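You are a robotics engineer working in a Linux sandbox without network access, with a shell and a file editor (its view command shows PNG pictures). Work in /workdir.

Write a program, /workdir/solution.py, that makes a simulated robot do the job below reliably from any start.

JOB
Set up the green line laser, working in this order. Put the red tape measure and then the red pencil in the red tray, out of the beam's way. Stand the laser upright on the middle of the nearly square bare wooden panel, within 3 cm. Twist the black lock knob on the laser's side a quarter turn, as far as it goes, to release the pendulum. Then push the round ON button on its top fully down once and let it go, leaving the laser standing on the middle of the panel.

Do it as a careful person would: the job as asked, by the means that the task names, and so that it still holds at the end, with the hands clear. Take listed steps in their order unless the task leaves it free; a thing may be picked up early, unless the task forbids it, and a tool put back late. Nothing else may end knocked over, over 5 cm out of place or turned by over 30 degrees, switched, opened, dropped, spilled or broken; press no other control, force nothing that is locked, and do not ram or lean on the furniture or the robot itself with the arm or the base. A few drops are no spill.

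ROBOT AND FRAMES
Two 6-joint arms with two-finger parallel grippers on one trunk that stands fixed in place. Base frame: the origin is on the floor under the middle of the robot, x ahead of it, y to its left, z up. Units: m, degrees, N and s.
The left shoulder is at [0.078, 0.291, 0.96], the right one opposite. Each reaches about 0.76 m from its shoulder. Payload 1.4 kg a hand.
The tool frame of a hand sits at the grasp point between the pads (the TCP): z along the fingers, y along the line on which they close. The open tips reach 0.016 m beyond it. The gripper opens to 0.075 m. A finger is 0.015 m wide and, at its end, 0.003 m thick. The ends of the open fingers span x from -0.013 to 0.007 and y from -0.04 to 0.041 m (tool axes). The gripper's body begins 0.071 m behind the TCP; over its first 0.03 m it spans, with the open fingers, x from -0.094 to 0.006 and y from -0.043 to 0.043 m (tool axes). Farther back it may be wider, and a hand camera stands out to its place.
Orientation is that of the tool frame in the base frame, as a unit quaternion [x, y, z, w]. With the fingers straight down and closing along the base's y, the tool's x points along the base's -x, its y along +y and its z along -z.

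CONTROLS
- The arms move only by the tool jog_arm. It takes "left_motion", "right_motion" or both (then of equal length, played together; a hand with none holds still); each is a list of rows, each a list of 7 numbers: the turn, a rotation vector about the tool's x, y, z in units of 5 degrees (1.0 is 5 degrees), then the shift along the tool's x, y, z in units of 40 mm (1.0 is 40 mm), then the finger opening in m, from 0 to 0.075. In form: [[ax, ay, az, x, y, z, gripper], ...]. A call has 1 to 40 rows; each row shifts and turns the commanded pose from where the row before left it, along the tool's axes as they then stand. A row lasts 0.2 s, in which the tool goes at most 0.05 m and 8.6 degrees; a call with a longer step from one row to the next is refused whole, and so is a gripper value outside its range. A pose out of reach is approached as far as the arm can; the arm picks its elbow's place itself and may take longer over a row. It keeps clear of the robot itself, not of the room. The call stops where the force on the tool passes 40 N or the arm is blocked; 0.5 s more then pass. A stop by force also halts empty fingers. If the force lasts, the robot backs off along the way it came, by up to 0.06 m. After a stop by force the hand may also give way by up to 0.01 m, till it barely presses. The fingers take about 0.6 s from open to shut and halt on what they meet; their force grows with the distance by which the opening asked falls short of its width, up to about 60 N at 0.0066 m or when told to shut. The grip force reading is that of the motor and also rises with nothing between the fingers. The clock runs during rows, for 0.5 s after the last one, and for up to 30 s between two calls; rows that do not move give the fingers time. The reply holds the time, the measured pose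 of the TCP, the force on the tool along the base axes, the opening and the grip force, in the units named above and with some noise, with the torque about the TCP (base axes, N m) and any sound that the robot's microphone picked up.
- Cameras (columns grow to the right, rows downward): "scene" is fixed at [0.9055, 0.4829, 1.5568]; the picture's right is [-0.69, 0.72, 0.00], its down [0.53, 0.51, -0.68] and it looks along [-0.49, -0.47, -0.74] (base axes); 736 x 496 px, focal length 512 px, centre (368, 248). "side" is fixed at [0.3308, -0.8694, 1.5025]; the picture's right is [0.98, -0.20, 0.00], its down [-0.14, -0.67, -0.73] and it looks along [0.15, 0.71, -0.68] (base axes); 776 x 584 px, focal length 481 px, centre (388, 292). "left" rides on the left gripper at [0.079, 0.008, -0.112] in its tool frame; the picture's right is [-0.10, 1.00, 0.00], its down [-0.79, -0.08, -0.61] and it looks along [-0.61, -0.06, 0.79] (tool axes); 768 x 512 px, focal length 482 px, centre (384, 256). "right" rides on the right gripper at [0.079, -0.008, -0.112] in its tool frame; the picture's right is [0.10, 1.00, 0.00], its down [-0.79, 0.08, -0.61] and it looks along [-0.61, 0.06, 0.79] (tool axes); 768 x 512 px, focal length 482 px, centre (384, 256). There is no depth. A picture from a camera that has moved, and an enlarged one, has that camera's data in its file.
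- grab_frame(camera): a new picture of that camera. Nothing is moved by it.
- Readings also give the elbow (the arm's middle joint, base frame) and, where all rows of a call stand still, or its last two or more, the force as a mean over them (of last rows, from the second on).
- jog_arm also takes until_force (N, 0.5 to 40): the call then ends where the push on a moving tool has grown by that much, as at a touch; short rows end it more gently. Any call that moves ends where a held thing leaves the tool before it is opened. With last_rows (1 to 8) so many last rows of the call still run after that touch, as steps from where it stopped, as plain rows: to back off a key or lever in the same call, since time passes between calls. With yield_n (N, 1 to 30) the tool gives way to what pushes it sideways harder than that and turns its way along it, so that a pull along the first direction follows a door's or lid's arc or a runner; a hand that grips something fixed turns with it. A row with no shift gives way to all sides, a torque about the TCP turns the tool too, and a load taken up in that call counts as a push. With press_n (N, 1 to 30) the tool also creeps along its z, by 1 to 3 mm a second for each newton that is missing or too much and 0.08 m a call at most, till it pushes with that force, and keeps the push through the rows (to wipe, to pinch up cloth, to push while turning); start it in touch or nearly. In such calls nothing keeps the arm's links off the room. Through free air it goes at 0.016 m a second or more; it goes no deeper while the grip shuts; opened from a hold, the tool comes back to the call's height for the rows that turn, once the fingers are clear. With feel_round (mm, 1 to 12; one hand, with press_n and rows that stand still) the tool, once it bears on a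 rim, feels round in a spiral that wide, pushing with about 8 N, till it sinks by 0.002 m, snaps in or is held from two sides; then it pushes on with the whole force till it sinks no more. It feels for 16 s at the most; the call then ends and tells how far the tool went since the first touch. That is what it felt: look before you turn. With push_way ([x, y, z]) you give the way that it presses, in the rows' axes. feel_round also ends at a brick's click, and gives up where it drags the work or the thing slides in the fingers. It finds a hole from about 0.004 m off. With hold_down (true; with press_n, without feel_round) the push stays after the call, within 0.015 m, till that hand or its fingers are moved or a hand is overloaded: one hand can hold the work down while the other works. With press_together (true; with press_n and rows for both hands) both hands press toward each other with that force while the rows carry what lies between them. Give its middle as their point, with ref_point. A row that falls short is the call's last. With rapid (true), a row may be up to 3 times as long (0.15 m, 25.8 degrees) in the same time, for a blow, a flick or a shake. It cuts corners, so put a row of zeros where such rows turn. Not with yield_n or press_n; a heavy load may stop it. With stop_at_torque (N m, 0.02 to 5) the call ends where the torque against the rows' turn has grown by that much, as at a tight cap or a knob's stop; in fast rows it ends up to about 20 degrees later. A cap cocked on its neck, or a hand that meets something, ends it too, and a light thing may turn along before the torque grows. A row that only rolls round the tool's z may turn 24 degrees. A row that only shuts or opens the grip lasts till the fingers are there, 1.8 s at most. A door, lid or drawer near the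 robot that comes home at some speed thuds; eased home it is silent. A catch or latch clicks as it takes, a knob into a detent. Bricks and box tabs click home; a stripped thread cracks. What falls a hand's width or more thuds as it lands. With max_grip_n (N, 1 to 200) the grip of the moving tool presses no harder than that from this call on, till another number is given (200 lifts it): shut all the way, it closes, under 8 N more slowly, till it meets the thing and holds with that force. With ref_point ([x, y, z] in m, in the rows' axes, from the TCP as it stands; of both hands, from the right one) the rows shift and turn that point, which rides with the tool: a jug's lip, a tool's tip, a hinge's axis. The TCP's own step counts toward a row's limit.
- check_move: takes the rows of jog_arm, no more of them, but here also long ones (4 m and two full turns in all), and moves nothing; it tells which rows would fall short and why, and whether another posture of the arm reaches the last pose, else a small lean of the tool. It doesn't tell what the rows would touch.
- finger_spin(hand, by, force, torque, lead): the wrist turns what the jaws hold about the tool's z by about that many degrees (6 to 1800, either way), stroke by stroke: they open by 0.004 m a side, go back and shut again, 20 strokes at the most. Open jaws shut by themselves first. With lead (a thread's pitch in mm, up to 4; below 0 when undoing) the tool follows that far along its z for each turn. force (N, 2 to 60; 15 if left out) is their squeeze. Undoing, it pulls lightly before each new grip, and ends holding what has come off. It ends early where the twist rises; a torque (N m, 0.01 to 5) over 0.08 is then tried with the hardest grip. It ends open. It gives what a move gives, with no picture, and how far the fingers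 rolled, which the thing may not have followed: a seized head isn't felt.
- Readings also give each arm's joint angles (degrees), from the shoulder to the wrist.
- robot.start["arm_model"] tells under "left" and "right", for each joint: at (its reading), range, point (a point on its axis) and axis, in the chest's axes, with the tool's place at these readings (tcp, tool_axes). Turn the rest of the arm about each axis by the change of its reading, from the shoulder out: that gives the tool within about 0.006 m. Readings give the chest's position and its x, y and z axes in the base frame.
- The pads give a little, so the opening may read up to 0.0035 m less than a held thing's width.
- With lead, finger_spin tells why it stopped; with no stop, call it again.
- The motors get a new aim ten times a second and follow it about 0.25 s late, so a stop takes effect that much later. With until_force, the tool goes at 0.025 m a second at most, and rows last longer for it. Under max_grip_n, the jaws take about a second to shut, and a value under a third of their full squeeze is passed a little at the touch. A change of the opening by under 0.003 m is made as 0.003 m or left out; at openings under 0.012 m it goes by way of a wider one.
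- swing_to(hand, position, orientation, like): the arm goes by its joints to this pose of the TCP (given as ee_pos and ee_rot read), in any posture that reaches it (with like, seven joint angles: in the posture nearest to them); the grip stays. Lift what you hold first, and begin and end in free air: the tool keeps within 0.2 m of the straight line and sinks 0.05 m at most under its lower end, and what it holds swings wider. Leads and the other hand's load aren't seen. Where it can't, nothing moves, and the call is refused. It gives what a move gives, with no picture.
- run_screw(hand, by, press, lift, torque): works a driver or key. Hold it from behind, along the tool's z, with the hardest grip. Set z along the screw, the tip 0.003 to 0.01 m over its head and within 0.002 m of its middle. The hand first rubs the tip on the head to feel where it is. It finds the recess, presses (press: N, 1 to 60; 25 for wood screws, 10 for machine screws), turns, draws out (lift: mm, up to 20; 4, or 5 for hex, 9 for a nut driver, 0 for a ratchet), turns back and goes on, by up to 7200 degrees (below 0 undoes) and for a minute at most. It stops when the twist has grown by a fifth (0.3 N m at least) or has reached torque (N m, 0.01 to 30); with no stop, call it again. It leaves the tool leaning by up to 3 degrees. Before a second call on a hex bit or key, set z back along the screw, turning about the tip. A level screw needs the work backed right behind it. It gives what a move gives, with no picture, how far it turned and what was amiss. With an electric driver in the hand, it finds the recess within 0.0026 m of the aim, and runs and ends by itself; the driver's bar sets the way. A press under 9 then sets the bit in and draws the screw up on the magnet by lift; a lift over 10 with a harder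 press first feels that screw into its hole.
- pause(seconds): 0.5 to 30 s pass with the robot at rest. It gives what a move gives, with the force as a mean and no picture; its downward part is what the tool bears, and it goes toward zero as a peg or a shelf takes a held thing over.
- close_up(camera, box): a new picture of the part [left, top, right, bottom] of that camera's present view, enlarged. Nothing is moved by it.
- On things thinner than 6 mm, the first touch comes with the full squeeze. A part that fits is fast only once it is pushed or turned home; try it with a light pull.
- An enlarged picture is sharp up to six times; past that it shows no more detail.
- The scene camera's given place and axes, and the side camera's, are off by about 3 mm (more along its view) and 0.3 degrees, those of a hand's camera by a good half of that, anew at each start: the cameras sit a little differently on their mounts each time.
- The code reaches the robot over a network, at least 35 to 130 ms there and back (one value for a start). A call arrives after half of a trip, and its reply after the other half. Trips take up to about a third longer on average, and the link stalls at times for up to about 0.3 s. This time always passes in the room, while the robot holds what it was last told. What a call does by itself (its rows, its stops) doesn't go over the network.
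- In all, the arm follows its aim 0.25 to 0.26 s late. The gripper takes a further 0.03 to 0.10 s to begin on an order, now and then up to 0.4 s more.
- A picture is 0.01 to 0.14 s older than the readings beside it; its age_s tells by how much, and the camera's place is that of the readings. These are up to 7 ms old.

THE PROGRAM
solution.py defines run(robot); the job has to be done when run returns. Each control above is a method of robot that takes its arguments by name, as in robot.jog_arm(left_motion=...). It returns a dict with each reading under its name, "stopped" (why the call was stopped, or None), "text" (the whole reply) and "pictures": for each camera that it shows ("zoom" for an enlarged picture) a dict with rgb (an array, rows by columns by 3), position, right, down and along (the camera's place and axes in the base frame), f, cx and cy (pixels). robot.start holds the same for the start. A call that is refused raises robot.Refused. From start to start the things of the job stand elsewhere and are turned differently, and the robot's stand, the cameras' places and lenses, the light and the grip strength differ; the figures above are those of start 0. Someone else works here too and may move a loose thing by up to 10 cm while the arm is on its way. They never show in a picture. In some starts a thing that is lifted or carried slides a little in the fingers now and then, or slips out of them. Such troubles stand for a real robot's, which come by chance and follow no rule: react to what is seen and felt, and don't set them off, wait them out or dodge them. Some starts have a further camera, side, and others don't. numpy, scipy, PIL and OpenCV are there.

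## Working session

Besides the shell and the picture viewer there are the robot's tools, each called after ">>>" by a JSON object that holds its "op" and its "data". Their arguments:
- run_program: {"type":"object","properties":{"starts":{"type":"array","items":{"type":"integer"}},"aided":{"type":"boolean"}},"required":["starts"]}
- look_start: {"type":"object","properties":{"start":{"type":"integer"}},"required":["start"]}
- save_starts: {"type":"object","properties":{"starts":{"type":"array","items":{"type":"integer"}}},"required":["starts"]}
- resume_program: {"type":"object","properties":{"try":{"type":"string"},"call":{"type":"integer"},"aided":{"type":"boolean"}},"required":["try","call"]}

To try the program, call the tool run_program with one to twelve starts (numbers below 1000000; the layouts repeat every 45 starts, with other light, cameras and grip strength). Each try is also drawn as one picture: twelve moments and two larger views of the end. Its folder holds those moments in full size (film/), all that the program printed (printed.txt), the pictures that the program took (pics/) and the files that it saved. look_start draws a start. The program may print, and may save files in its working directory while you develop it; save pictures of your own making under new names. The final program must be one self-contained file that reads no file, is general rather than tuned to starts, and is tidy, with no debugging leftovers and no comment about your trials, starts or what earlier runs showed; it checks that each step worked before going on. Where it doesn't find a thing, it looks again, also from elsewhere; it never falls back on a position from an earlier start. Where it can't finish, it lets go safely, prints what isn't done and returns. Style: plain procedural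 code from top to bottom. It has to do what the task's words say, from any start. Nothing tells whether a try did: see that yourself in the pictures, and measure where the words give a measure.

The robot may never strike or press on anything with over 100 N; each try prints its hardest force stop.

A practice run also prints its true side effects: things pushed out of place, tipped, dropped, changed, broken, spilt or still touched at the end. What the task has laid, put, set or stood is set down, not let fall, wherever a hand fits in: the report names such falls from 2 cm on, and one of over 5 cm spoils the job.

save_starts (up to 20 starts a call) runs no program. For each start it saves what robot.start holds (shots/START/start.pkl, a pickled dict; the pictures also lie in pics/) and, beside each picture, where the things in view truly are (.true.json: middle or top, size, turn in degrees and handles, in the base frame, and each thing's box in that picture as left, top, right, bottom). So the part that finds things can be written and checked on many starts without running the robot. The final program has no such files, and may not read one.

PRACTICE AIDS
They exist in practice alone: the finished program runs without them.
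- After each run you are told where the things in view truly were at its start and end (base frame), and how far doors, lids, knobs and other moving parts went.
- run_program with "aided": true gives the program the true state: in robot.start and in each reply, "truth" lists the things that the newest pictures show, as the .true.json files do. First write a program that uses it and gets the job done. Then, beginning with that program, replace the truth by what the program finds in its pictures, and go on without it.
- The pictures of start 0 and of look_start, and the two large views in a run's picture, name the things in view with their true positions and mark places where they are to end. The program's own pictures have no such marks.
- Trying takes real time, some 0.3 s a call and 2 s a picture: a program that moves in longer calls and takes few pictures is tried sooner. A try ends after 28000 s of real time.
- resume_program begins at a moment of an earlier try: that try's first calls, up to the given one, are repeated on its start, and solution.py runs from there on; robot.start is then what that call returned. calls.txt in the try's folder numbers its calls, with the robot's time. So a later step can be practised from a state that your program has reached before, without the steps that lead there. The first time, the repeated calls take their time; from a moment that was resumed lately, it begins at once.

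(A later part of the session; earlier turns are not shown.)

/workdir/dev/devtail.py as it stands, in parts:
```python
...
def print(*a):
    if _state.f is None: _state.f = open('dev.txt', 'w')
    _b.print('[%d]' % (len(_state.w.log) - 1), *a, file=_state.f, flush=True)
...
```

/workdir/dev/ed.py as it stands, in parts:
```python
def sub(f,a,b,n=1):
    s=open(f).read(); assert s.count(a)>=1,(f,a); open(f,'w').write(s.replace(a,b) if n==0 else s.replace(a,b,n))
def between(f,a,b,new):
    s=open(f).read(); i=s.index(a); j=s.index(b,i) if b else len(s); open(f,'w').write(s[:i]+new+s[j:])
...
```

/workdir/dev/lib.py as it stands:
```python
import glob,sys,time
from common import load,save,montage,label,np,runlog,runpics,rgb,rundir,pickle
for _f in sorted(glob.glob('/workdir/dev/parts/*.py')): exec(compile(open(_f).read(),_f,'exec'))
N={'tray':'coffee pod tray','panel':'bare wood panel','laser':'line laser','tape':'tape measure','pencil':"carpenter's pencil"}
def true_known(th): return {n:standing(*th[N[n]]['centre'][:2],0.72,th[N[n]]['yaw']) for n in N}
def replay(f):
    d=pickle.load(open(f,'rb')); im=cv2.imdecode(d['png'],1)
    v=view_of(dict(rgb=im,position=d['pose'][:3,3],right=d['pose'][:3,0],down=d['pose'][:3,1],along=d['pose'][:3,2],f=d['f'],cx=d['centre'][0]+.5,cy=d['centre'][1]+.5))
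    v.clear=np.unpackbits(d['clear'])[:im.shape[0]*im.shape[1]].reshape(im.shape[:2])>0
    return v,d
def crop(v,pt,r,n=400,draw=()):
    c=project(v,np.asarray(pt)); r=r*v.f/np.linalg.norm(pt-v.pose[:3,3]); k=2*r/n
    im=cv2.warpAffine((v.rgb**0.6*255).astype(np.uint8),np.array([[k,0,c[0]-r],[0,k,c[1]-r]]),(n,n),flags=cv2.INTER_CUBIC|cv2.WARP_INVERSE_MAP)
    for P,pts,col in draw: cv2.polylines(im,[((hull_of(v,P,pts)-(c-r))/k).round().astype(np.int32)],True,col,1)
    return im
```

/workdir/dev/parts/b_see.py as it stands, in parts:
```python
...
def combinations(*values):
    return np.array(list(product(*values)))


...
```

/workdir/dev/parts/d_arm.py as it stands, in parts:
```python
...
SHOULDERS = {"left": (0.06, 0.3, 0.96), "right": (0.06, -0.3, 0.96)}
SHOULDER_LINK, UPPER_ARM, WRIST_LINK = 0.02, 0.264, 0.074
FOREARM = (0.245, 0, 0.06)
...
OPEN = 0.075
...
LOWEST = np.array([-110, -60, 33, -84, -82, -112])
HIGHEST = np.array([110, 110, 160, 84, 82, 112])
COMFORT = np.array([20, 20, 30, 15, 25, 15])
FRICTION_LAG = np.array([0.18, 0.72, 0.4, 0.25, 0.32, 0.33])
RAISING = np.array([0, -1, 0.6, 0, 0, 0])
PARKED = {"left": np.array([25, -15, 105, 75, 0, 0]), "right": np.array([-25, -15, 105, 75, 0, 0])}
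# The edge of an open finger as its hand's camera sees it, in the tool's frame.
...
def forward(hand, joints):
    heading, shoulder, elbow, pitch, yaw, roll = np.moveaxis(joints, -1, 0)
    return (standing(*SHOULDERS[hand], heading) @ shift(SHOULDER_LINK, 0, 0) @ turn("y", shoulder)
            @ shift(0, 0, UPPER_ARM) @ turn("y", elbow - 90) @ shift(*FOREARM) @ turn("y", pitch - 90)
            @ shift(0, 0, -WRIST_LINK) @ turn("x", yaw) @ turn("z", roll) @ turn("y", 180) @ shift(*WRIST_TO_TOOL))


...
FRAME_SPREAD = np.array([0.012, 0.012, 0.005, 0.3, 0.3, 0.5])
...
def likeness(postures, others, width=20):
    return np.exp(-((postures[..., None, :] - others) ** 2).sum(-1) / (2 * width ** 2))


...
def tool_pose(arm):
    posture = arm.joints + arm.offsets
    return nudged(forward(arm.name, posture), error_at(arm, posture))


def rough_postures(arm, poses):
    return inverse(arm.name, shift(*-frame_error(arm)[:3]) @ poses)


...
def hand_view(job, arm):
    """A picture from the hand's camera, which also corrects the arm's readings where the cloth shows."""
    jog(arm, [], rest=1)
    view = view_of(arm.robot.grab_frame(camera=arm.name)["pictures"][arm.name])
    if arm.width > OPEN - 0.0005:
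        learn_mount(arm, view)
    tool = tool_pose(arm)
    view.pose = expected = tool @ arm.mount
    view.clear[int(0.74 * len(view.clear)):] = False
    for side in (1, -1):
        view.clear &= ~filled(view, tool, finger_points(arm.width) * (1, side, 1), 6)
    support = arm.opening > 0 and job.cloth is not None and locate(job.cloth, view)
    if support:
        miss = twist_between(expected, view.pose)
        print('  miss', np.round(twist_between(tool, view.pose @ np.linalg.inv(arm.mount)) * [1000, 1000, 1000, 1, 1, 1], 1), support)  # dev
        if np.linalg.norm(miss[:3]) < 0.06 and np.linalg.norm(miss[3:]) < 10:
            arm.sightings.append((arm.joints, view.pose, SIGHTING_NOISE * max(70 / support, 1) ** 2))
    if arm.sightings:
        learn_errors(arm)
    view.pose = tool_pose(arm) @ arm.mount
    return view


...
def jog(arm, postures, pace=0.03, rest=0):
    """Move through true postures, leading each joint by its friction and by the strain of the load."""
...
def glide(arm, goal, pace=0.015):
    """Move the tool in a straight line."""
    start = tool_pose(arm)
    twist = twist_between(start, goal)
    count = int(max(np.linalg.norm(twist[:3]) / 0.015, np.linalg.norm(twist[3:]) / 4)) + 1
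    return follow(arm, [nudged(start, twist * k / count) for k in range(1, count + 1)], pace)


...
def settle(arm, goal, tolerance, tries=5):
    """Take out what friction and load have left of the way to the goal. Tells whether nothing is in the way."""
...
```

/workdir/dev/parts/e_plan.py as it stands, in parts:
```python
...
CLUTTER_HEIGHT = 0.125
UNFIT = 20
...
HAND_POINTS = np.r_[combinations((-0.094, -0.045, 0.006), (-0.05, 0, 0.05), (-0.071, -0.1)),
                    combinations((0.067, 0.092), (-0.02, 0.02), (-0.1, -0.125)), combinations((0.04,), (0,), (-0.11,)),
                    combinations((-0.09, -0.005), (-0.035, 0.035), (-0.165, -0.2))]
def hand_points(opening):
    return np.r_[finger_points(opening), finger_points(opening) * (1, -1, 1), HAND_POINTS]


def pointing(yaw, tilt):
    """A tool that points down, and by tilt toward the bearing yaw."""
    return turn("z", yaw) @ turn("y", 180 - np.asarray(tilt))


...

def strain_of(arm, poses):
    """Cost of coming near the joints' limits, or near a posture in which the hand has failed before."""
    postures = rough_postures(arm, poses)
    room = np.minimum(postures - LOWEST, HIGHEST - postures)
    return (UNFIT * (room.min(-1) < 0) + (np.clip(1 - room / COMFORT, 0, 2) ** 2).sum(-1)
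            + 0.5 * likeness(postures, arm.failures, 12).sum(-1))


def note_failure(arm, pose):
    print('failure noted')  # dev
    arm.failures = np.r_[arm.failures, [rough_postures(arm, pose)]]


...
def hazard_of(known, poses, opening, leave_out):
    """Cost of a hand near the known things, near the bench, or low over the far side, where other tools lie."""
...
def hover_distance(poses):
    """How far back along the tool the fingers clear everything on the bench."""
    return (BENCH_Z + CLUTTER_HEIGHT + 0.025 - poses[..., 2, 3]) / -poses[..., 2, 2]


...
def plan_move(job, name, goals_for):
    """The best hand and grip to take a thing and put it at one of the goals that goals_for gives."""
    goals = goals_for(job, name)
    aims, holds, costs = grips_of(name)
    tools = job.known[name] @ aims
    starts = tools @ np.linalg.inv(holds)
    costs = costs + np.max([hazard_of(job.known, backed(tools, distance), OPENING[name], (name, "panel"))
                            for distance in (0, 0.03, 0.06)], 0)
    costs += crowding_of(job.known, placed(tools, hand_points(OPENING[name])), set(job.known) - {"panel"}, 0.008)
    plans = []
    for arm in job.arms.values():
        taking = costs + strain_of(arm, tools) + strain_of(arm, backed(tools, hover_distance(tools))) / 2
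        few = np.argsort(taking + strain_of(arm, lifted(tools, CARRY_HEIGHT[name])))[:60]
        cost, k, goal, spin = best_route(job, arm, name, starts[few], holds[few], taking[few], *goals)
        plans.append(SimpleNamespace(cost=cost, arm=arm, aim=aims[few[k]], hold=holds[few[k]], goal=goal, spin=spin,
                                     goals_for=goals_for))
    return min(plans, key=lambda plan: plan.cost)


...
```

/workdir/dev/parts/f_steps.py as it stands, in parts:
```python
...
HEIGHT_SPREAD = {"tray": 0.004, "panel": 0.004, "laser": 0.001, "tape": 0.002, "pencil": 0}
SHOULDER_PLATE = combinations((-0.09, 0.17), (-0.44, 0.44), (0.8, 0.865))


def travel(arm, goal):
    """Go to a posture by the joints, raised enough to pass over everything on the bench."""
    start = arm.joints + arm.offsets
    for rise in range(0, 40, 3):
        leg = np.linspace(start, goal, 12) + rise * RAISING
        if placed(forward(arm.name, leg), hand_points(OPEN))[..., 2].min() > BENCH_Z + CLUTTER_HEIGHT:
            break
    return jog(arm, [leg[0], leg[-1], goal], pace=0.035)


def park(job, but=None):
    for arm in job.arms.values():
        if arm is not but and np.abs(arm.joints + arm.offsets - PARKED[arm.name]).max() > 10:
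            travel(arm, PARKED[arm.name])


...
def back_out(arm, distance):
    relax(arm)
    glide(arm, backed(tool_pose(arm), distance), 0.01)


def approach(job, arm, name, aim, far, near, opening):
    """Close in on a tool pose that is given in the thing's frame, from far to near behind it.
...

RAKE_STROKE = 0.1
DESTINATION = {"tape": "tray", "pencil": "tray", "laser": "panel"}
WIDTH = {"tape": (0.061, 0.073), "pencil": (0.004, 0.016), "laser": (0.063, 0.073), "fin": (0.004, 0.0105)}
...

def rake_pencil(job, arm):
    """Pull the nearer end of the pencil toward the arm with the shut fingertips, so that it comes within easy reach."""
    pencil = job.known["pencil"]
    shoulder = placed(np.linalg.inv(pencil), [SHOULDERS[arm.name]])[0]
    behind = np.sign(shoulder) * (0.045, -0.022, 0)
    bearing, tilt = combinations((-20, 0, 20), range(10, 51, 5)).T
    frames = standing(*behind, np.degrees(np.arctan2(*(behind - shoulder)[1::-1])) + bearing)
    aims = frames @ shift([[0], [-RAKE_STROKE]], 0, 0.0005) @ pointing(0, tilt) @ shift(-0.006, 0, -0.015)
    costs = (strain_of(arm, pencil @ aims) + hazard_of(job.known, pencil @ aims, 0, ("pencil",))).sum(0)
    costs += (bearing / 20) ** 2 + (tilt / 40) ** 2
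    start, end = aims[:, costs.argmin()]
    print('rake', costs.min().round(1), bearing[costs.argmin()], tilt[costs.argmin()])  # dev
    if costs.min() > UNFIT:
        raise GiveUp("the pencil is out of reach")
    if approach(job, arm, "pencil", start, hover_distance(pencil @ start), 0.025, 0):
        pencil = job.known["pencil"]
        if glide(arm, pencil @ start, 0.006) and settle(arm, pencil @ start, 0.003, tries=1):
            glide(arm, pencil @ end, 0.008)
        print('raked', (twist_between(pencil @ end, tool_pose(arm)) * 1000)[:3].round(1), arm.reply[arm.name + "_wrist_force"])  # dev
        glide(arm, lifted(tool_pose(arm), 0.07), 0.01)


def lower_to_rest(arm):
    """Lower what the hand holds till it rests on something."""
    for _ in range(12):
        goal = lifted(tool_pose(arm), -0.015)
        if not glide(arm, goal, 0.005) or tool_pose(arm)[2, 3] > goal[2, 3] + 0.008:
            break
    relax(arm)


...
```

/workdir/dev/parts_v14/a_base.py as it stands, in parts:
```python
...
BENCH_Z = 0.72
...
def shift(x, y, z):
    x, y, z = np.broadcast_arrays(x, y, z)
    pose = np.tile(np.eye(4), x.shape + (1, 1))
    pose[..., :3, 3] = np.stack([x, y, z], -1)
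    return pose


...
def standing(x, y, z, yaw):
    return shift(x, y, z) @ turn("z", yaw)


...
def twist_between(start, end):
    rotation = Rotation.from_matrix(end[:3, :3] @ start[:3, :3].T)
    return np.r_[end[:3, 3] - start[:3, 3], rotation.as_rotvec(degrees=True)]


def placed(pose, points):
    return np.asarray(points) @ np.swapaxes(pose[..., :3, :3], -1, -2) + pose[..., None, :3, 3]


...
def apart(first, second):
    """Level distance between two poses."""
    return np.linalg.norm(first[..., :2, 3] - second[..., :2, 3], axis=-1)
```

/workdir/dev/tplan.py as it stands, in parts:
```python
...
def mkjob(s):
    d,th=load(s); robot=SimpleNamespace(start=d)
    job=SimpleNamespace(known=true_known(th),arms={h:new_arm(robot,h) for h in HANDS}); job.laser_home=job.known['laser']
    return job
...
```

```bash
cd /workdir/dev; cat dv.sh ed.py an.py tplan.py; ./dv.sh 15_117 | tail -70; cat ../runs/015_start117/printed.txt
```

```text
#!/bin/bash
# dv.sh run_start from to
grep -v 'located\|mount\|settle\| miss' /workdir/runs/$(printf %03d ${1%_*})_start${1#*_}/dev.txt | cut -c1-170 | awk -F'[][]' -v a=${2:-0} -v b=${3:-9999} '$2>=a && $2<=b || !/^\[/'
def sub(f,a,b,n=1):
    s=open(f).read(); assert s.count(a)>=1,(f,a); open(f,'w').write(s.replace(a,b) if n==0 else s.replace(a,b,n))
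def between(f,a,b,new):
    s=open(f).read(); i=s.index(a); j=s.index(b,i) if b else len(s); open(f,'w').write(s[:i]+new+s[j:])
A,B,C,D,P,F=['/workdir/dev/parts/'+n+'.py' for n in 'a_base b_see c_cloth d_arm e_plan f_steps'.split()]
import sys,glob,re,numpy as np
G={"tray": 0.55, "panel": 0.55, "laser": 0.62, "tape": 0.85, "pencil": 0.75}
def nums(s): return np.array([float(x) for x in re.findall(r'-?\d+\.?\d*(?:e-?\d+)?',s)])
for d in sorted(sum([glob.glob('/workdir/runs/%03d_*'%int(k)) if k.isdigit() else glob.glob('/workdir/runs/%03d_start%s'%(int(k.split('_')[0]),k.split('_')[1])) for k in sys.argv[1:]],[])):
    print('==',d[14:]); brief=[]
    for l in open(d+'/dev.txt'):
        l=l.rstrip(); w=l.split(); k=w[1] if len(w)>1 else ''; v=nums(l[l.rfind('[',0,l.find(']',6)+1):l.find(']',6)]) if l.count('[')>1 else None; show=False
        if not l.startswith('['): show=True
        elif k=='confirm': show=float(w[4])<G[w[2]] or np.linalg.norm(v[:2])>12 and w[2]!='pencil' or np.linalg.norm(v[:2])>20
        elif k=='miss': show=int(w[0][1:-1])>41 and (np.linalg.norm(v[:3])>5 or np.abs(v[3:]).max()>1.2)
        elif k=='hold': show=np.linalg.norm(v[:3])>4 or float(w[2])<.5
        elif k=='down': show=np.linalg.norm(v[:3])>8
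        elif k=='width': show=np.linalg.norm(v[:3])>4 or float(w[3])<.004
        elif k=='plan': brief.append(w[2][:2]+w[3][0]+w[4])
        elif k in('twist','press'): brief.append(k[:2]+w[2][0]+'%.1f'%float(w[-1]))
        elif k=='fin': brief.append(w[2])
        elif k=='ridge': brief.append('r%.2f'%float(w[2]))
        elif k=='lamp': brief.append('L%.1f'%(float(w[2])/float(w[3])))
        elif k=='off': brief.append('c%.0f'%(float(w[3])*1000))
        elif k=='pushed': brief.append('p%s/%.1f'%(w[2][0],v[2]))
        elif k=='turned': show=np.linalg.norm(v[:3])>7 or np.abs(v[3:]).max()>2.5
        elif k in('located','mount','settle','carried','relaxed'): pass
        elif k=='HEARD': show=w[2:]!=['click']
        else: show=True
        if show: print('  ',re.sub(r' +',' ',l)[:150])
    print('  ',*brief)
from lib import *
def mkjob(s):
    d,th=load(s); robot=SimpleNamespace(start=d)
    job=SimpleNamespace(known=true_known(th),arms={h:new_arm(robot,h) for h in HANDS}); job.laser_home=job.known['laser']
    return job
def tilt_yaw(a): z=a[:3,2]; return round(np.degrees(np.arccos(-z[2]))*np.sign(-a[2,0]))
if __name__=='__main__':
  for s in range(int(sys.argv[1]),int(sys.argv[2])):
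    job=mkjob(s); o='%2d'%s
    for n in ('tape','pencil'):
        p=plan_move(job,n,tray_goals); o+=' | %s %.1f t%d e%d'%(p.arm.name[0],p.cost,tilt_yaw(p.aim),rough_postures(p.arm,job.known[n]@p.aim)[2]); job.known[n]=p.goal
    for k in range(4):
        p=plan_move(job,'laser',twist_goals); tc=twist_costs(job,job.known['laser'][None]).min()
        if apart(job.known['laser'],job.known['panel'])<0.01 and tc<min(p.cost+MOVE_COST,UNFIT): o+=' | twist %.1f'%tc; break
        o+=' | L%s %.1f t%d e%d'%(p.arm.name[0],p.cost,tilt_yaw(p.aim),rough_postures(p.arm,job.known['laser']@p.aim)[2]); job.known['laser']=p.goal
    print(o,flush=True)
[10] confirm laser f3832 0.83 [ 0.9 -2.1  3.8 -0.2] [ 0.4262 -0.1229] 0.7224 -22.0
[12] confirm tape f2368 1.0 [ 0.2  1.  -0.8 76.9] [ 0.1823 -0.4583] 0.7223 77.9
[14] confirm pencil f2385 0.98 [-2.7 -1.9  0.4  1.6] [ 0.2509 -0.4192] 0.72 -48.5
[16] confirm tray f473 1.0 [0.2 0.2 0.  0. ] [ 0.0309 -0.6211] 0.7303 146.3
[16] confirm tray f761 0.89 [-3.8 -8.2  0.  -0.2] [ 0.0269 -0.6295] 0.7198 146.1
[16] confirm panel f473 0.94 [ 0.5 -0.1  0.   0.3] [ 0.2956 -0.292 ] 0.7188 45.4
[16] confirm panel f761 1.0 [ -4.8 -12.3   0.   -0.2] [ 0.2903 -0.3042] 0.7263 45.0
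[16] confirm laser f473 0.8 [ 2.  16.4 -1.8 -0.4] [ 0.4282 -0.1065] 0.7206 -22.4
[16] confirm laser f761 0.86 [-0.6  1.7 -2.8  0. ] [ 0.4256 -0.1213] 0.7195 -22.0
[16] confirm tape f473 1.0 [ 0.3 -0.6  0.   0.5] [ 0.1826 -0.459 ] 0.7207 78.4
[16] confirm tape f761 1.0 [ -0.4 -10.1   0.    0.6] [ 0.1819 -0.4685] 0.7219 78.5
[16] confirm pencil f473 1.0 [ 2.4  1.7  0.  -1.2] [ 0.2533 -0.4175] 0.72 -49.7
[16] confirm pencil f761 1.0 [-3.2 -8.4  0.  -0.3] [ 0.2478 -0.4276] 0.72 -48.8
[16] align [[4.0, 8.0, 0.0], [5.0, 12.0, 0.0], [3.0, 15.0, 0.0], [1.0, 9.0, 0.0], [6.0, 10.0, 0.0]]
[42] confirm tray f1329 1.0 [-0.  0.  0. -0.] [ 0.0307 -0.6213] 0.7292 146.3
[43] confirm tape f2385 1.0 [ 0.1 -0.1  0.  -0.1] [ 0.1824 -0.4584] 0.7237 77.8
[43] plan tape right 1.8 -51 [ 0.082 -0.616  0.724]
[46] confirm tape f482 1.0 [ 0.3 -0.2  0.  -0.5] [ 0.1827 -0.4586] 0.7244 77.4
[49] confirm tape f482 1.0 [-0.  -0.2  0.  -0.1] [ 0.1827 -0.4589] 0.7234 77.2
[52] confirm tape f482 1.0 [-0.7 -0.6  0.   0.3] [ 0.182  -0.4595] 0.7231 77.6
[54] width tape 0.0673 [0.7 0.1 1. ]
[57] confirm tray f1329 0.78 [0.  0.1 0.  0. ] [ 0.0307 -0.6212] 0.7293 146.3
[59] carried 0.0673 [ 2.3 -1.1  2. ]
[61] down [ 0.   0.1  3.9  0.2 -0.   0.1] [-1.0, -0.9, 5.0] 0.0673
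[62] relaxed [-1.3  0.6  3.9  0.4 -0.2 -0.1] [-0.9, 4.3, 3.8]
[66] confirm tape f482 1.0 [-1.5 -2.1 -3.9  0.2] [ 0.0795 -0.6173] 0.7326 26.4
[67] confirm tray f1329 0.76 [ 0. -0.  0.  0.] [ 0.0307 -0.6213] 0.7295 146.3
[68] confirm pencil f2385 0.2 [ 3.2 -3.1  0.   0.5] [ 0.2541 -0.4222] 0.72 -47.9
[71] confirm pencil f2385 1.0 [-2.3 -1.6  0.3  0.8] [ 0.251  -0.4191] 0.72 -48.6
[71] plan pencil right 1.9 15 [ 0.006 -0.658  0.724]
[74] confirm pencil f482 1.0 [-0.5  0.2  0.   0.2] [ 0.2505 -0.4189] 0.72 -48.5
[77] confirm pencil f482 1.0 [-1.4 -0.5  0.   0. ] [ 0.2491 -0.4194] 0.72 -48.4
[78]   STOP None True [0.7, 0.4, 1.6] [-35.  13. 145.  13.  -2. -13.]
[80] failure noted
[81] confirm tray f1329 1.0 [-0. -0.  0. -0.] [ 0.0307 -0.6213] 0.7293 146.3
[82] confirm pencil f2385 0.96 [ 1.9  0.2  0.  -0.3] [ 0.251  -0.4192] 0.72 -48.7
[82] plan pencil right 2.3 15 [ 0.006 -0.658  0.724]
[83]   STOP None True [3.4, -1.9, -0.1] [-35. -11. 152.  23.  -2. -13.]
[83] failure noted
[84] confirm tray f1329 1.0 [ 0.  0.  0. -0.] [ 0.0307 -0.6213] 0.7292 146.3
[85] confirm pencil f2385 0.95 [ 0.1  0.   0.  -0.1] [ 0.2511 -0.4192] 0.72 -48.8
[85] plan pencil right 2.6 0 [ 0.006 -0.658  0.724]
[86]   STOP None True [1.8, -0.9, 0.1] [-35. -11. 152.  23.  -2. -13.]
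[86] failure noted
[87] confirm tray f1329 1.0 [-0. -0.  0.  0.] [ 0.0307 -0.6213] 0.7292 146.3
[88] confirm pencil f2385 0.95 [-0.1  0.1  0.   0.1] [ 0.251  -0.4191] 0.72 -48.8
[88] plan pencil right 2.7 15 [ 0.006 -0.658  0.724]
[89]   STOP None True [2.3, -0.8, 0.6] [-35. -11. 152.  23.  -2. -13.]
[89] failure noted
[90] confirm tray f1329 1.0 [-0.  0.  0. -0.] [ 0.0307 -0.6213] 0.7293 146.3
[91] confirm pencil f2385 0.96 [-0.   0.1  0.  -0. ] [ 0.251 -0.419] 0.72 -48.8
[91] plan pencil right 2.9 -15 [ 0.006 -0.658  0.724]
[92]   STOP None True [2.0, -0.9, -0.7] [-35. -11. 152.  24.  -2. -13.]
[92] failure noted
[93] confirm tray f1329 1.0 [ 0. -0.  0.  0.] [ 0.0307 -0.6213] 0.7292 146.3
[94] confirm pencil f2368 0.95 [ 0.1 -0.2  0.  -0. ] [ 0.2511 -0.4192] 0.72 -48.8
[94] plan pencil right 2.9 15 [ 0.006 -0.658  0.724]
[95]   STOP None True [3.1, -0.4, 0.1] [-35. -11. 152.  24.  -2. -13.]
[95] failure noted
[96] confirm tray f1329 1.0 [-0. -0.  0.  0.] [ 0.0307 -0.6213] 0.7292 146.3
[97] confirm pencil f2385 0.96 [-0.1  0.1  0.   0. ] [ 0.251  -0.4191] 0.72 -48.8
[97] plan pencil right 3.1 -15 [ 0.006 -0.658  0.724]
[98]   STOP None True [2.0, -1.1, -1.1] [-35. -11. 152.  23.  -2. -13.]
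[98] failure noted
[99] confirm tray f1329 1.0 [-0.  0.  0. -0.] [ 0.0307 -0.6213] 0.7292 146.3
[100] confirm pencil f2385 0.95 [ 0.1 -0.1  0.   0. ] [ 0.2511 -0.4192] 0.72 -48.8
[100] plan pencil right 3.2 30 [ 0.006 -0.658  0.724]
[101]   STOP None True [2.3, -1.3, -1.1] [-35. -11. 152.  23.  -2. -13.]
[101] failure noted
[102]   STOP None True [2.9, 0.2, -0.6] [-35. -11. 152.  23.  -2. -13.]
Stopped, as the pencil could not be put in the tray. Not done: pencil in the tray, laser on the panel, knob twisted, button pushed, laser left on the middle of the panel.
```

```bash
cd /workdir/dev; ./dv.sh 15_137 | tail -80; cat lib.py | head -80; ls
```

```text
[59] plan tape right 1.0 24 [ 0.592 -0.446  0.724]
[62] confirm tape f482 1.0 [-0.2 -0.2  0.  -0.5] [ 0.5216 -0.2349] 0.7246 -39.8
[65] confirm tape f482 1.0 [0.3 0.1 0.  0.1] [ 0.5219 -0.2348] 0.7229 -39.8
[68] confirm tape f482 1.0 [-0.3  0.   0.   0.5] [ 0.5215 -0.2348] 0.7223 -39.3
[72] width tape 0.0673 [-0.6  0.6  0. ]
[76] confirm tray f1037 0.79 [-0.  -0.1  0.  -0. ] [ 0.5324 -0.4244] 0.7222 0.1
[78] carried 0.0673 [ 1.5 -0.5 -0.8]
[80] down [ 2.  -0.7  1.3  0.  -0.7  0.3] [-1.5, -0.1, 0.9] 0.0673
[81] relaxed [ 1.7 -1.2  1.2  0.  -0.7  0.2] [2.9, -0.1, 2.4]
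[85] confirm tape f482 1.0 [ 1.6  0.1 -1.2 -0.6] [ 0.5962 -0.4473] 0.7284 -15.3
[86] confirm tray f1037 0.8 [ 0.1  0.1  0.  -0. ] [ 0.5325 -0.4243] 0.7226 0.1
[87] confirm pencil f3096 0.99 [0. 0. 0. 0.] [ 0.531  -0.1033] 0.72 14.2
[87] plan pencil right 0.5 1 [ 0.532 -0.391  0.724]
[90] confirm pencil f482 1.0 [ 1.5  0.1  0.  -0.1] [ 0.5326 -0.1032] 0.72 14.1
[93] confirm pencil f482 0.98 [3.7 1.5 0.  0.1] [ 0.5363 -0.1017] 0.72 14.1
[96] confirm pencil f482 0.99 [-0.5  0.5  0.   0.3] [ 0.5357 -0.1012] 0.72 14.5
[103] width pencil 0.0106 [-1.7  0.9 -0.3]
[107] confirm tray f1037 0.81 [-0.1 -0.   0.   0. ] [ 0.5324 -0.4243] 0.7223 0.1
[109] carried 0.0106 [ 1.4  1.1 -0.7]
[111] down [ 0.9  0.1  0.   0.1 -0.  -0.2] [-1.4, 1.1, 4.3] 0.0106
[112] relaxed [ 1.   0.4  0.2  0.1 -0.1 -0.2] [0.6, -0.1, 2.5]
[117] ridge 1.0
[119] confirm panel f2227 1.0 [ 0.  0.  0. -0.] [0.4967 0.0588] 0.7227 -15.5
[120] confirm laser f3096 0.83 [-4.8 -5.2  0.2  0.3] [0.587  0.2969] 0.7221 -19.2
[120] off centre 0.2547
[120] plan laser left 13.1 -33 [0.497 0.059 0.738]
[123] confirm laser f482 1.0 [-2.4  1.9 -0.3 -0.4] [0.5846 0.2988] 0.7217 -19.6
[126] confirm laser f482 1.0 [ 0.4  1.3 -0.4  0.3] [0.5851 0.3001] 0.7214 -19.3
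[129] confirm laser f482 0.99 [-0.3 -0.3 -0.1  0. ] [0.5848 0.2998] 0.7213 -19.3
[131] pinch failed [ 12.3   7.2 -50.1]
[133] failure noted
[135] confirm panel f2227 1.0 [-0. -0.  0.  0.] [0.4967 0.0588] 0.7227 -15.4
[136] confirm laser f3096 0.82 [ 2.5 -1.9  0.8 -0.5] [0.5873 0.2978] 0.7221 -19.8
[136] off centre 0.2557
[136] plan laser left 14.5 -40 [0.497 0.059 0.738]
[137]   STOP None True [0.1, -0.2, -0.5] [-6. 46. 44. 86. 33. 62.]
[137] failure noted
[139] confirm panel f2227 1.0 [-0.  0.  0. -0.] [0.4966 0.0588] 0.7227 -15.5
[140] confirm laser f3077 0.81 [ 0.1 -0.2  0.2  0. ] [0.5874 0.2977] 0.7222 -19.8
[140] off centre 0.2555
[140] plan laser left 14.9 -33 [0.497 0.059 0.738]
[143] confirm laser f482 1.0 [-6.   3.4 -4.1 -0. ] [0.5814 0.3011] 0.7182 -19.8
[146] confirm laser f482 0.23 [ 12.    1.7   2.5 -39.5] [0.5934 0.3028] 0.7207 -59.3
[148] failure noted
[150] confirm panel f2227 1.0 [ 0. -0.  0.  0.] [0.4967 0.0588] 0.7227 -15.5
[151] confirm laser f3096 0.82 [ 5.9 -3.4  4.   0. ] [0.5873 0.2977] 0.7222 -19.8
[151] off centre 0.2556
[151] plan laser left 15.2 -40 [0.497 0.059 0.738]
[152]   STOP None True [-6.0, 1.2, -3.0] [-2. 41. 51. 84. 30. 55.]
[152] failure noted
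[154] confirm panel f2227 1.0 [ 0.  0.  0. -0.] [0.4967 0.0588] 0.7227 -15.5
[155] confirm laser f3077 0.82 [-0.   0.1 -0.  -0. ] [0.5873 0.2978] 0.7221 -19.8
[155] off centre 0.2557
[155] plan laser left 15.6 -33 [0.497 0.059 0.738]
[158] confirm laser f482 0.77 [-13.8   5.3  -8.6  -1.2] [0.5735 0.3032] 0.7135 -21.0
[161] confirm laser f482 0.15 [ 5.4 -2.3  6.6 -1.1] [0.5789 0.3009] 0.7201 -22.1
[163]   STOP None True [2.9, -0.7, -0.8] [-17.  75.  16.  85.  30. -93.]
[163] failure noted
[165] confirm panel f2227 1.0 [-0. -0.  0. -0.] [0.4967 0.0588] 0.7227 -15.5
[166] confirm laser f3096 0.81 [13.8 -5.3  8.6  1.2] [0.5873 0.2978] 0.7221 -19.8
[166] off centre 0.2557
[166] plan laser left 16.0 -40 [0.497 0.059 0.738]
[169] confirm laser f482 0.88 [-2.8  1.1 -0.7 -0.2] [0.5845 0.2989] 0.7215 -20.0
[172] confirm laser f482 0.96 [ 1.4  1.4 -0.7  0.6] [0.586  0.3003] 0.7208 -19.4
[175] confirm laser f482 0.87 [ 0.3 -1.2  2.1 -0.1] [0.5863 0.2992] 0.7229 -19.5
[181] pinch failed [-40.3  -6.6 -19.5]
[183] failure noted
[185] confirm panel f2227 1.0 [0. 0. 0. 0.] [0.4967 0.0588] 0.7227 -15.4
[186] confirm laser f3077 0.83 [ 1.1 -1.4 -0.7 -0.4] [0.5874 0.2978] 0.7222 -19.9
[186] off centre 0.2556
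[186] plan laser left 16.5 -25 [0.497 0.059 0.738]
[189] confirm laser f482 0.98 [-8.2  4.5 -4.6  0.1] [0.5791 0.3023] 0.7176 -19.8
[192] confirm laser f482 0.33 [12.3 -1.2  4.9  0.4] [0.5915 0.3012] 0.7225 -19.4
[194] failure noted
[196] confirm panel f2227 1.0 [-0. -0.  0. -0.] [0.4967 0.0588] 0.7226 -15.5
[197] confirm laser f3096 0.83 [ 8.2 -4.5  4.6 -0.1] [0.5873 0.2978] 0.7222 -19.9
[197] off centre 0.2557
[197] plan laser left 16.6 -40 [0.497 0.059 0.738]
[198]   STOP None True [5.0, 0.3, 3.5] [-1. 25. 66. 87. 28. 51.]
[198] failure noted
import glob,sys,time
from common import load,save,montage,label,np,runlog,runpics,rgb,rundir,pickle
for _f in sorted(glob.glob('/workdir/dev/parts/*.py')): exec(compile(open(_f).read(),_f,'exec'))
N={'tray':'coffee pod tray','panel':'bare wood panel','laser':'line laser','tape':'tape measure','pencil':"carpenter's pencil"}
def true_known(th): return {n:standing(*th[N[n]]['centre'][:2],0.72,th[N[n]]['yaw']) for n in N}
def replay(f):
    d=pickle.load(open(f,'rb')); im=cv2.imdecode(d['png'],1)
    v=view_of(dict(rgb=im,position=d['pose'][:3,3],right=d['pose'][:3,0],down=d['pose'][:3,1],along=d['pose'][:3,2],f=d['f'],cx=d['centre'][0]+.5,cy=d['centre'][1]+.5))
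    v.clear=np.unpackbits(d['clear'])[:im.shape[0]*im.shape[1]].reshape(im.shape[:2])>0
    return v,d
def crop(v,pt,r,n=400,draw=()):
    c=project(v,np.asarray(pt)); r=r*v.f/np.linalg.norm(pt-v.pose[:3,3]); k=2*r/n
    im=cv2.warpAffine((v.rgb**0.6*255).astype(np.uint8),np.array([[k,0,c[0]-r],[0,k,c[1]-r]]),(n,n),flags=cv2.INTER_CUBIC|cv2.WARP_INVERSE_MAP)
    for P,pts,col in draw: cv2.polylines(im,[((hull_of(v,P,pts)-(c-r))/k).round().astype(np.int32)],True,col,1)
    return im
an.py
arm0.py
build.sh
col.py
common.py
devtail.py
dv.sh
ed.py
ex1.py
ex2.py
fing.py
fing2.py
fing_left.npy
fing_right.npy
fit1.py
fit2.py
kin.py
lag.py
lib.py
loc6.pkl
loc7_1.pkl
loc7_2.pkl
loc7_45.pkl
logwrap.py
m0.png
m12.png
m24.png
m36.png
m_1.txt
m_2.txt
m_45.txt
match.py
mv.py
o1.txt
o2.txt
ov.py
parts
parts_v11
parts_v14
rect.py
rp.py
rp2.py
sag.py
st.py
t1.py
t10.py
t11.py
t12.py
t13.py
t14.py
t15.py
t2.py
t3.py
t4.py
t5.py
t6.py
t7.py
t8.py
t9.py
tab.py
tab2.py
tplan.py
tsee.py
z.png
```

```bash
cd /workdir/dev; cp -r parts parts_v15; cat > e1.py <<'EOF'
from ed import *
# shoulder plate
sub(F,'SHOULDER_PLATE = combinations((-0.09, 0.17), (-0.44, 0.44), (0.8, 0.865))\n','')
sub(D,'SHOULDER_LINK, UPPER_ARM','SHOULDER_PLATE = combinations((-0.09, 0.17), (-0.44, 0.44), (0.8, 0.865))\nSHOULDER_LINK, UPPER_ARM')
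sub(D,'RAISING = np.array([0, -1, 0.6, 0, 0, 0])\n','RAISED = np.array([-10, 100, 70])\n')
between(P,'def strain_of','def note_failure','''def plate_gap(poses):
    """How near the hand comes to the plate that bears the shoulders."""
    points = placed(poses, HAND_POINTS)
    beyond = np.maximum(SHOULDER_PLATE.min(0) - points, points - SHOULDER_PLATE.max(0))
    return np.linalg.norm(np.maximum(beyond, 0), axis=-1).min(-1)


def body_gap(arm, postures):
    """The smaller of the gaps to the plate as it truly is and as the robot reckons it from its readings."""
    return np.minimum(plate_gap(forward(arm.name, postures)), plate_gap(forward(arm.name, postures - arm.offsets)))


def strain_of(arm, poses):
    """Cost of coming near the joints' limits, the robot's body, or a posture in which the hand has failed before."""
    postures = rough_postures(arm, poses)
    room = np.minimum(postures - LOWEST, HIGHEST - postures)
    gap = np.ones(poses.shape[:-2])
    close = poses[..., 0, 3] < 0.36
    gap[close] = body_gap(arm, postures[close])
    return (UNFIT * ((room.min(-1) < 0) | (gap < 0.004)) + (np.clip(1 - room / COMFORT, 0, 2) ** 2).sum(-1)
            + 3 * np.clip(1 - gap / 0.03, 0, None) ** 2 + 0.5 * likeness(postures, arm.failures, 12).sum(-1))


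''')
between(F,'def travel','def park','''def travel(arm, goal):
    """Go to a posture by the joints, with shoulder, elbow and wrist raised enough to pass over everything."""
    for rise in np.linspace(0, 1, 21):
        leg = np.linspace(arm.joints + arm.offsets, goal, 12)
        leg[:, 1:4] += rise * (RAISED - leg[:, 1:4])
        lowest = placed(forward(arm.name, leg), hand_points(OPEN))[..., 2].min()
        if lowest > BENCH_Z + CLUTTER_HEIGHT and body_gap(arm, leg).min() > 0.015:
            break
    return jog(arm, [leg[0], leg[-1], goal], pace=0.035)


''')
# gate
sub(D,'''        if np.linalg.norm(miss[:3]) < 0.06 and np.linalg.norm(miss[3:]) < 10:
''','''        doubt = 1 if len(arm.sightings) < 3 or support > 70 else 3
        if doubt * np.linalg.norm(miss[:3]) < 0.06 and doubt * np.linalg.norm(miss[3:]) < 12:
''')
# shove
sub(P,'''goal=goal, spin=spin,
                                     goals_for=goals_for))''','''goal=goal, spin=spin,
                                     taking=taking[few[k]], goals_for=goals_for))''')
sub(F,'RAKE_STROKE = 0.1\n','''# Where the fingertips start, on the thing's side toward the arm, how far they go away from the arm, and their tilts.
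SHOVES = {"pencil": ((0.045, -0.022, 0.0005), -0.1, range(10, 51, 5)), "laser": ((0.047, -0.026, 0.025), 0.05, (50,))}
''')
between(F,'def rake_pencil','def lower_to_rest','''def shove(job, name):
    """Turn a thing that is too far away for a good grip, by pushing one of its ends with the shut fingertips."""
    pose, ((x, y, z), stroke, tilts) = job.known[name], SHOVES[name]
    arm = min(job.arms.values(), key=lambda arm: apart(shift(*SHOULDERS[arm.name]), pose))
    shoulder = placed(np.linalg.inv(pose), [SHOULDERS[arm.name]])[0]
    place = np.sign(shoulder[:2]) * (x, y)
    bearing, tilt = combinations((-20, 0, 20), tilts).T
    frames = standing(*place, z, np.degrees(np.arctan2(*(place - shoulder[:2])[::-1])) + bearing)
    aims = frames @ shift([[0], [stroke]], 0, 0) @ pointing(0, tilt) @ shift(-0.006, 0, -0.015)
    costs = (strain_of(arm, pose @ aims) + hazard_of(job.known, pose @ aims, 0, (name,))).sum(0)
    costs += (bearing / 20) ** 2 + (tilt / 40) ** 2
    start, end = aims[:, costs.argmin()]
    print('shove', name, costs.min().round(1), bearing[costs.argmin()], tilt[costs.argmin()])  # dev
    if costs.min() < UNFIT and approach(job, arm, name, start, hover_distance(pose @ start), 0.025, 0):
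        pose = job.known[name]
        if glide(arm, pose @ start, 0.006) and settle(arm, pose @ start, 0.003, tries=1):
            glide(arm, pose @ end, 0.008)
        print('shoved', (twist_between(pose @ end, tool_pose(arm)) * 1000)[:3].round(1), arm.reply[arm.name + "_wrist_force"])  # dev
        back_out(arm, 0.08)


''')
EOF
python e1.py; cat > t16.py <<'EOF'
from tplan import *
for s in range(45):
    job=mkjob(s); o='%2d'%s
    for short in (0,0.02):
      job=mkjob(s)
      for arm in job.arms.values():
        arm.postures=np.full((1,6),999.); arm.weights=np.array([[-short/FRAME_SPREAD[0]**2,0,0,0,0,0]])
      t=time.time()
      for n in ('tape','pencil'):
        p=plan_move(job,n,tray_goals); o+=' | %s %.1f/%.1f'%(p.arm.name[0],p.cost,p.taking); job.known[n]=p.goal
      p=plan_move(job,'laser',twist_goals); o+=' | L%s %.1f/%.1f e%d ||'%(p.arm.name[0],p.cost,p.taking,rough_postures(p.arm,job.known['laser']@p.aim)[2])
    print(o,'%.1f'%(time.time()-t),flush=True)
EOF
export OMP_NUM_THREADS=1; time python t16.py
```

```text
 0 | r 0.2/0.1 | r 0.7/0.3 | Ll 3.1/0.3 e94 || | r 0.2/0.1 | r 0.7/0.3 | Ll 3.6/0.5 e100 || 0.7
 1 | r 0.9/0.7 | r 1.0/0.3 | Ll 1.7/0.2 e62 || | r 1.0/0.8 | r 0.8/0.3 | Ll 2.8/0.2 e102 || 0.7
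 2 | r 0.9/0.4 | r 0.6/0.3 | Ll 1.3/0.9 e56 || | r 1.0/0.4 | r 0.6/0.3 | Ll 13.3/12.2 e43 || 0.7
 3 | r 0.4/0.3 | r 1.4/0.8 | Ll 2.2/0.6 e75 || | r 0.4/0.3 | r 2.6/1.4 | Ll 3.7/0.3 e120 || 0.7
 4 | r 0.4/0.3 | r 2.0/1.4 | Ll 1.0/0.2 e61 || | r 0.4/0.3 | r 3.1/1.2 | Ll 0.8/0.3 e62 || 0.7
 5 | r 0.6/0.1 | r 0.5/0.3 | Ll 2.5/0.1 e125 || | r 0.6/0.1 | r 1.1/0.8 | Ll 2.7/0.2 e125 || 0.7
 6 | r 0.8/0.5 | r 1.4/0.9 | Ll 1.4/1.2 e62 || | r 0.9/0.5 | r 1.5/0.9 | Ll 7.3/1.5 e50 || 0.7
 7 | r 0.2/0.1 | r 0.8/0.3 | Ll 2.4/1.2 e72 || | r 0.2/0.1 | r 0.8/0.3 | Ll 3.5/0.4 e75 || 0.7
 8 | r 0.7/0.5 | r 0.9/0.4 | Ll 2.7/0.4 e76 || | r 0.8/0.6 | r 1.6/0.3 | Ll 2.7/0.4 e70 || 0.7
 9 | r 0.3/0.2 | r 1.1/0.5 | Ll 3.6/0.8 e112 || | r 0.3/0.2 | r 1.1/0.5 | Ll 4.4/1.2 e110 || 0.7
10 | r 1.0/0.5 | r 1.5/0.3 | Ll 0.2/0.1 e66 || | r 1.1/0.4 | r 1.7/0.1 | Ll 0.3/0.2 e69 || 0.7
11 | r 0.6/0.2 | r 0.6/0.3 | Ll 1.7/0.8 e90 || | r 0.6/0.2 | r 0.6/0.3 | Ll 1.8/0.8 e83 || 0.7
12 | r 0.5/0.4 | r 0.8/0.4 | Ll 2.6/0.1 e102 || | r 0.5/0.5 | r 0.7/0.3 | Ll 2.6/0.1 e104 || 0.7
13 | r 0.7/0.6 | r 0.7/0.3 | Ll 0.5/0.2 e84 || | r 0.7/0.6 | r 0.7/0.3 | Ll 0.5/0.3 e84 || 0.7
14 | r 0.8/0.3 | r 54.9/27.8 | Ll 0.3/0.1 e81 || | r 0.8/0.3 | r 58.7/34.8 | Ll 0.3/0.1 e73 || 0.7
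15 | r 0.8/0.3 | r 0.6/0.3 | Ll 0.7/0.1 e126 || | r 0.8/0.3 | r 0.6/0.3 | Ll 0.5/0.1 e120 || 0.7
16 | r 0.3/0.1 | r 0.7/0.3 | Ll 0.4/0.3 e108 || | r 0.3/0.1 | r 0.7/0.3 | Ll 0.4/0.3 e102 || 0.7
17 | r 0.9/0.8 | r 0.9/0.3 | Ll 0.5/0.0 e127 || | r 0.9/0.8 | r 0.9/0.3 | Ll 0.4/0.0 e122 || 0.7
18 | r 0.6/0.1 | r 0.7/0.3 | Ll 2.0/0.5 e121 || | r 0.6/0.1 | r 0.7/0.4 | Ll 1.9/0.6 e114 || 0.7
19 | r 1.0/0.5 | r 0.8/0.4 | Ll 0.5/0.4 e94 || | r 1.1/0.6 | r 0.9/0.5 | Ll 0.5/0.4 e88 || 0.7
20 | r 0.2/0.1 | r 1.1/0.5 | Ll 1.8/1.4 e49 || | r 0.2/0.1 | r 1.1/0.5 | Ll 43.7/22.3 e32 || 0.7
21 | r 0.7/0.2 | r 0.7/0.4 | Ll 0.9/0.3 e113 || | r 0.7/0.2 | r 0.7/0.4 | Ll 0.8/0.3 e107 || 0.7
22 | r 0.5/0.4 | r 1.1/0.3 | Ll 0.3/0.1 e111 || | r 0.6/0.4 | r 1.1/0.3 | Ll 0.3/0.1 e105 || 0.7
23 | r 0.7/0.2 | r 0.6/0.3 | Ll 1.3/0.4 e101 || | r 0.7/0.2 | r 1.0/0.8 | Ll 1.1/0.3 e93 || 0.7
24 | r 0.6/0.4 | r 0.7/0.3 | Ll 1.0/0.1 e102 || | r 0.7/0.5 | r 0.6/0.3 | Ll 1.2/0.2 e88 || 0.7
25 | r 0.6/0.2 | r 0.6/0.3 | Ll 3.3/0.2 e119 || | r 0.7/0.2 | r 0.7/0.3 | Ll 3.9/0.5 e125 || 0.7
26 | r 0.4/0.2 | r 0.7/0.3 | Lr 2.8/0.6 e52 || | r 0.4/0.2 | r 0.7/0.3 | Lr 3.0/0.7 e59 || 0.7
27 | r 3.5/2.8 | r 2.6/1.3 | Lr 2.8/0.3 e89 || | r 2.4/1.9 | r 2.1/0.9 | Lr 3.4/0.3 e82 || 2.9
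28 | r 1.0/0.5 | r 0.8/0.4 | Ll 1.1/0.4 e105 || | r 1.0/0.5 | r 0.9/0.4 | Ll 1.2/0.7 e98 || 0.6
29 | r 0.9/0.4 | r 0.7/0.3 | Ll 5.4/0.0 e93 || | r 0.9/0.4 | r 2.1/0.4 | Ll 5.4/0.0 e85 || 0.6
30 | r 1.0/0.5 | r 0.5/0.3 | Ll 3.0/0.3 e76 || | r 1.0/0.5 | r 0.5/0.3 | Ll 2.8/0.3 e67 || 0.7
31 | r 1.3/0.8 | r 0.5/0.3 | Ll 4.1/0.7 e56 || | r 1.4/0.9 | r 0.5/0.3 | Ll 7.9/2.0 e44 || 0.7
32 | r 0.6/0.3 | r 0.9/0.4 | Ll 0.4/0.1 e81 || | r 0.6/0.4 | r 0.7/0.4 | Ll 0.4/0.2 e82 || 0.7
33 | r 0.4/0.3 | r 1.5/1.1 | Ll 1.3/0.0 e125 || | r 0.4/0.3 | r 2.7/1.2 | Ll 1.4/0.1 e113 || 0.7
34 | r 0.7/0.3 | r 0.8/0.3 | Ll 0.8/0.2 e115 || | r 0.7/0.3 | r 0.8/0.3 | Ll 0.7/0.2 e114 || 0.7
35 | r 0.7/0.2 | r 1.6/0.1 | Ll 4.5/0.8 e127 || | r 0.7/0.2 | r 1.7/0.3 | Ll 5.7/0.0 e76 || 0.7
36 | r 0.4/0.3 | r 23.1/18.3 | Ll 3.8/0.4 e121 || | r 0.4/0.3 | r 59.2/35.7 | Ll 4.2/0.7 e121 || 0.6
37 | r 0.5/0.4 | r 5.1/2.1 | Ll 0.6/0.4 e58 || | r 0.5/0.4 | r 20.4/14.3 | Ll 0.7/0.5 e57 || 0.6
38 | r 0.8/0.4 | r 0.5/0.3 | Ll 1.1/0.7 e107 || | r 0.8/0.4 | r 0.5/0.3 | Ll 2.0/0.6 e101 || 0.6
39 | r 1.2/0.7 | r 0.6/0.3 | Ll 0.6/0.4 e72 || | r 1.4/0.7 | r 0.6/0.3 | Ll 0.6/0.5 e65 || 0.6
40 | r 0.9/0.4 | r 1.0/0.5 | Ll 2.6/0.3 e99 || | r 0.9/0.4 | r 1.3/0.8 | Ll 1.9/0.3 e93 || 0.7
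41 | r 0.2/0.1 | r 1.6/0.8 | Ll 0.5/0.3 e104 || | r 0.2/0.1 | r 1.7/0.8 | Ll 0.5/0.4 e101 || 0.7
42 | r 0.8/0.6 | r 1.0/0.5 | Ll 1.4/0.4 e117 || | r 0.8/0.6 | r 0.8/0.4 | Ll 1.1/0.3 e111 || 0.7
43 | r 0.7/0.2 | r 0.5/0.3 | Ll 0.8/0.5 e61 || | r 0.7/0.2 | r 1.1/0.8 | Ll 0.9/0.6 e58 || 0.7
44 | r 0.7/0.2 | r 0.6/0.3 | Ll 0.3/0.1 e106 || | r 0.7/0.2 | r 0.6/0.3 | Ll 0.3/0.1 e107 || 0.7
real	1m17.158s
user	1m12.625s
sys	0m4.572s
```

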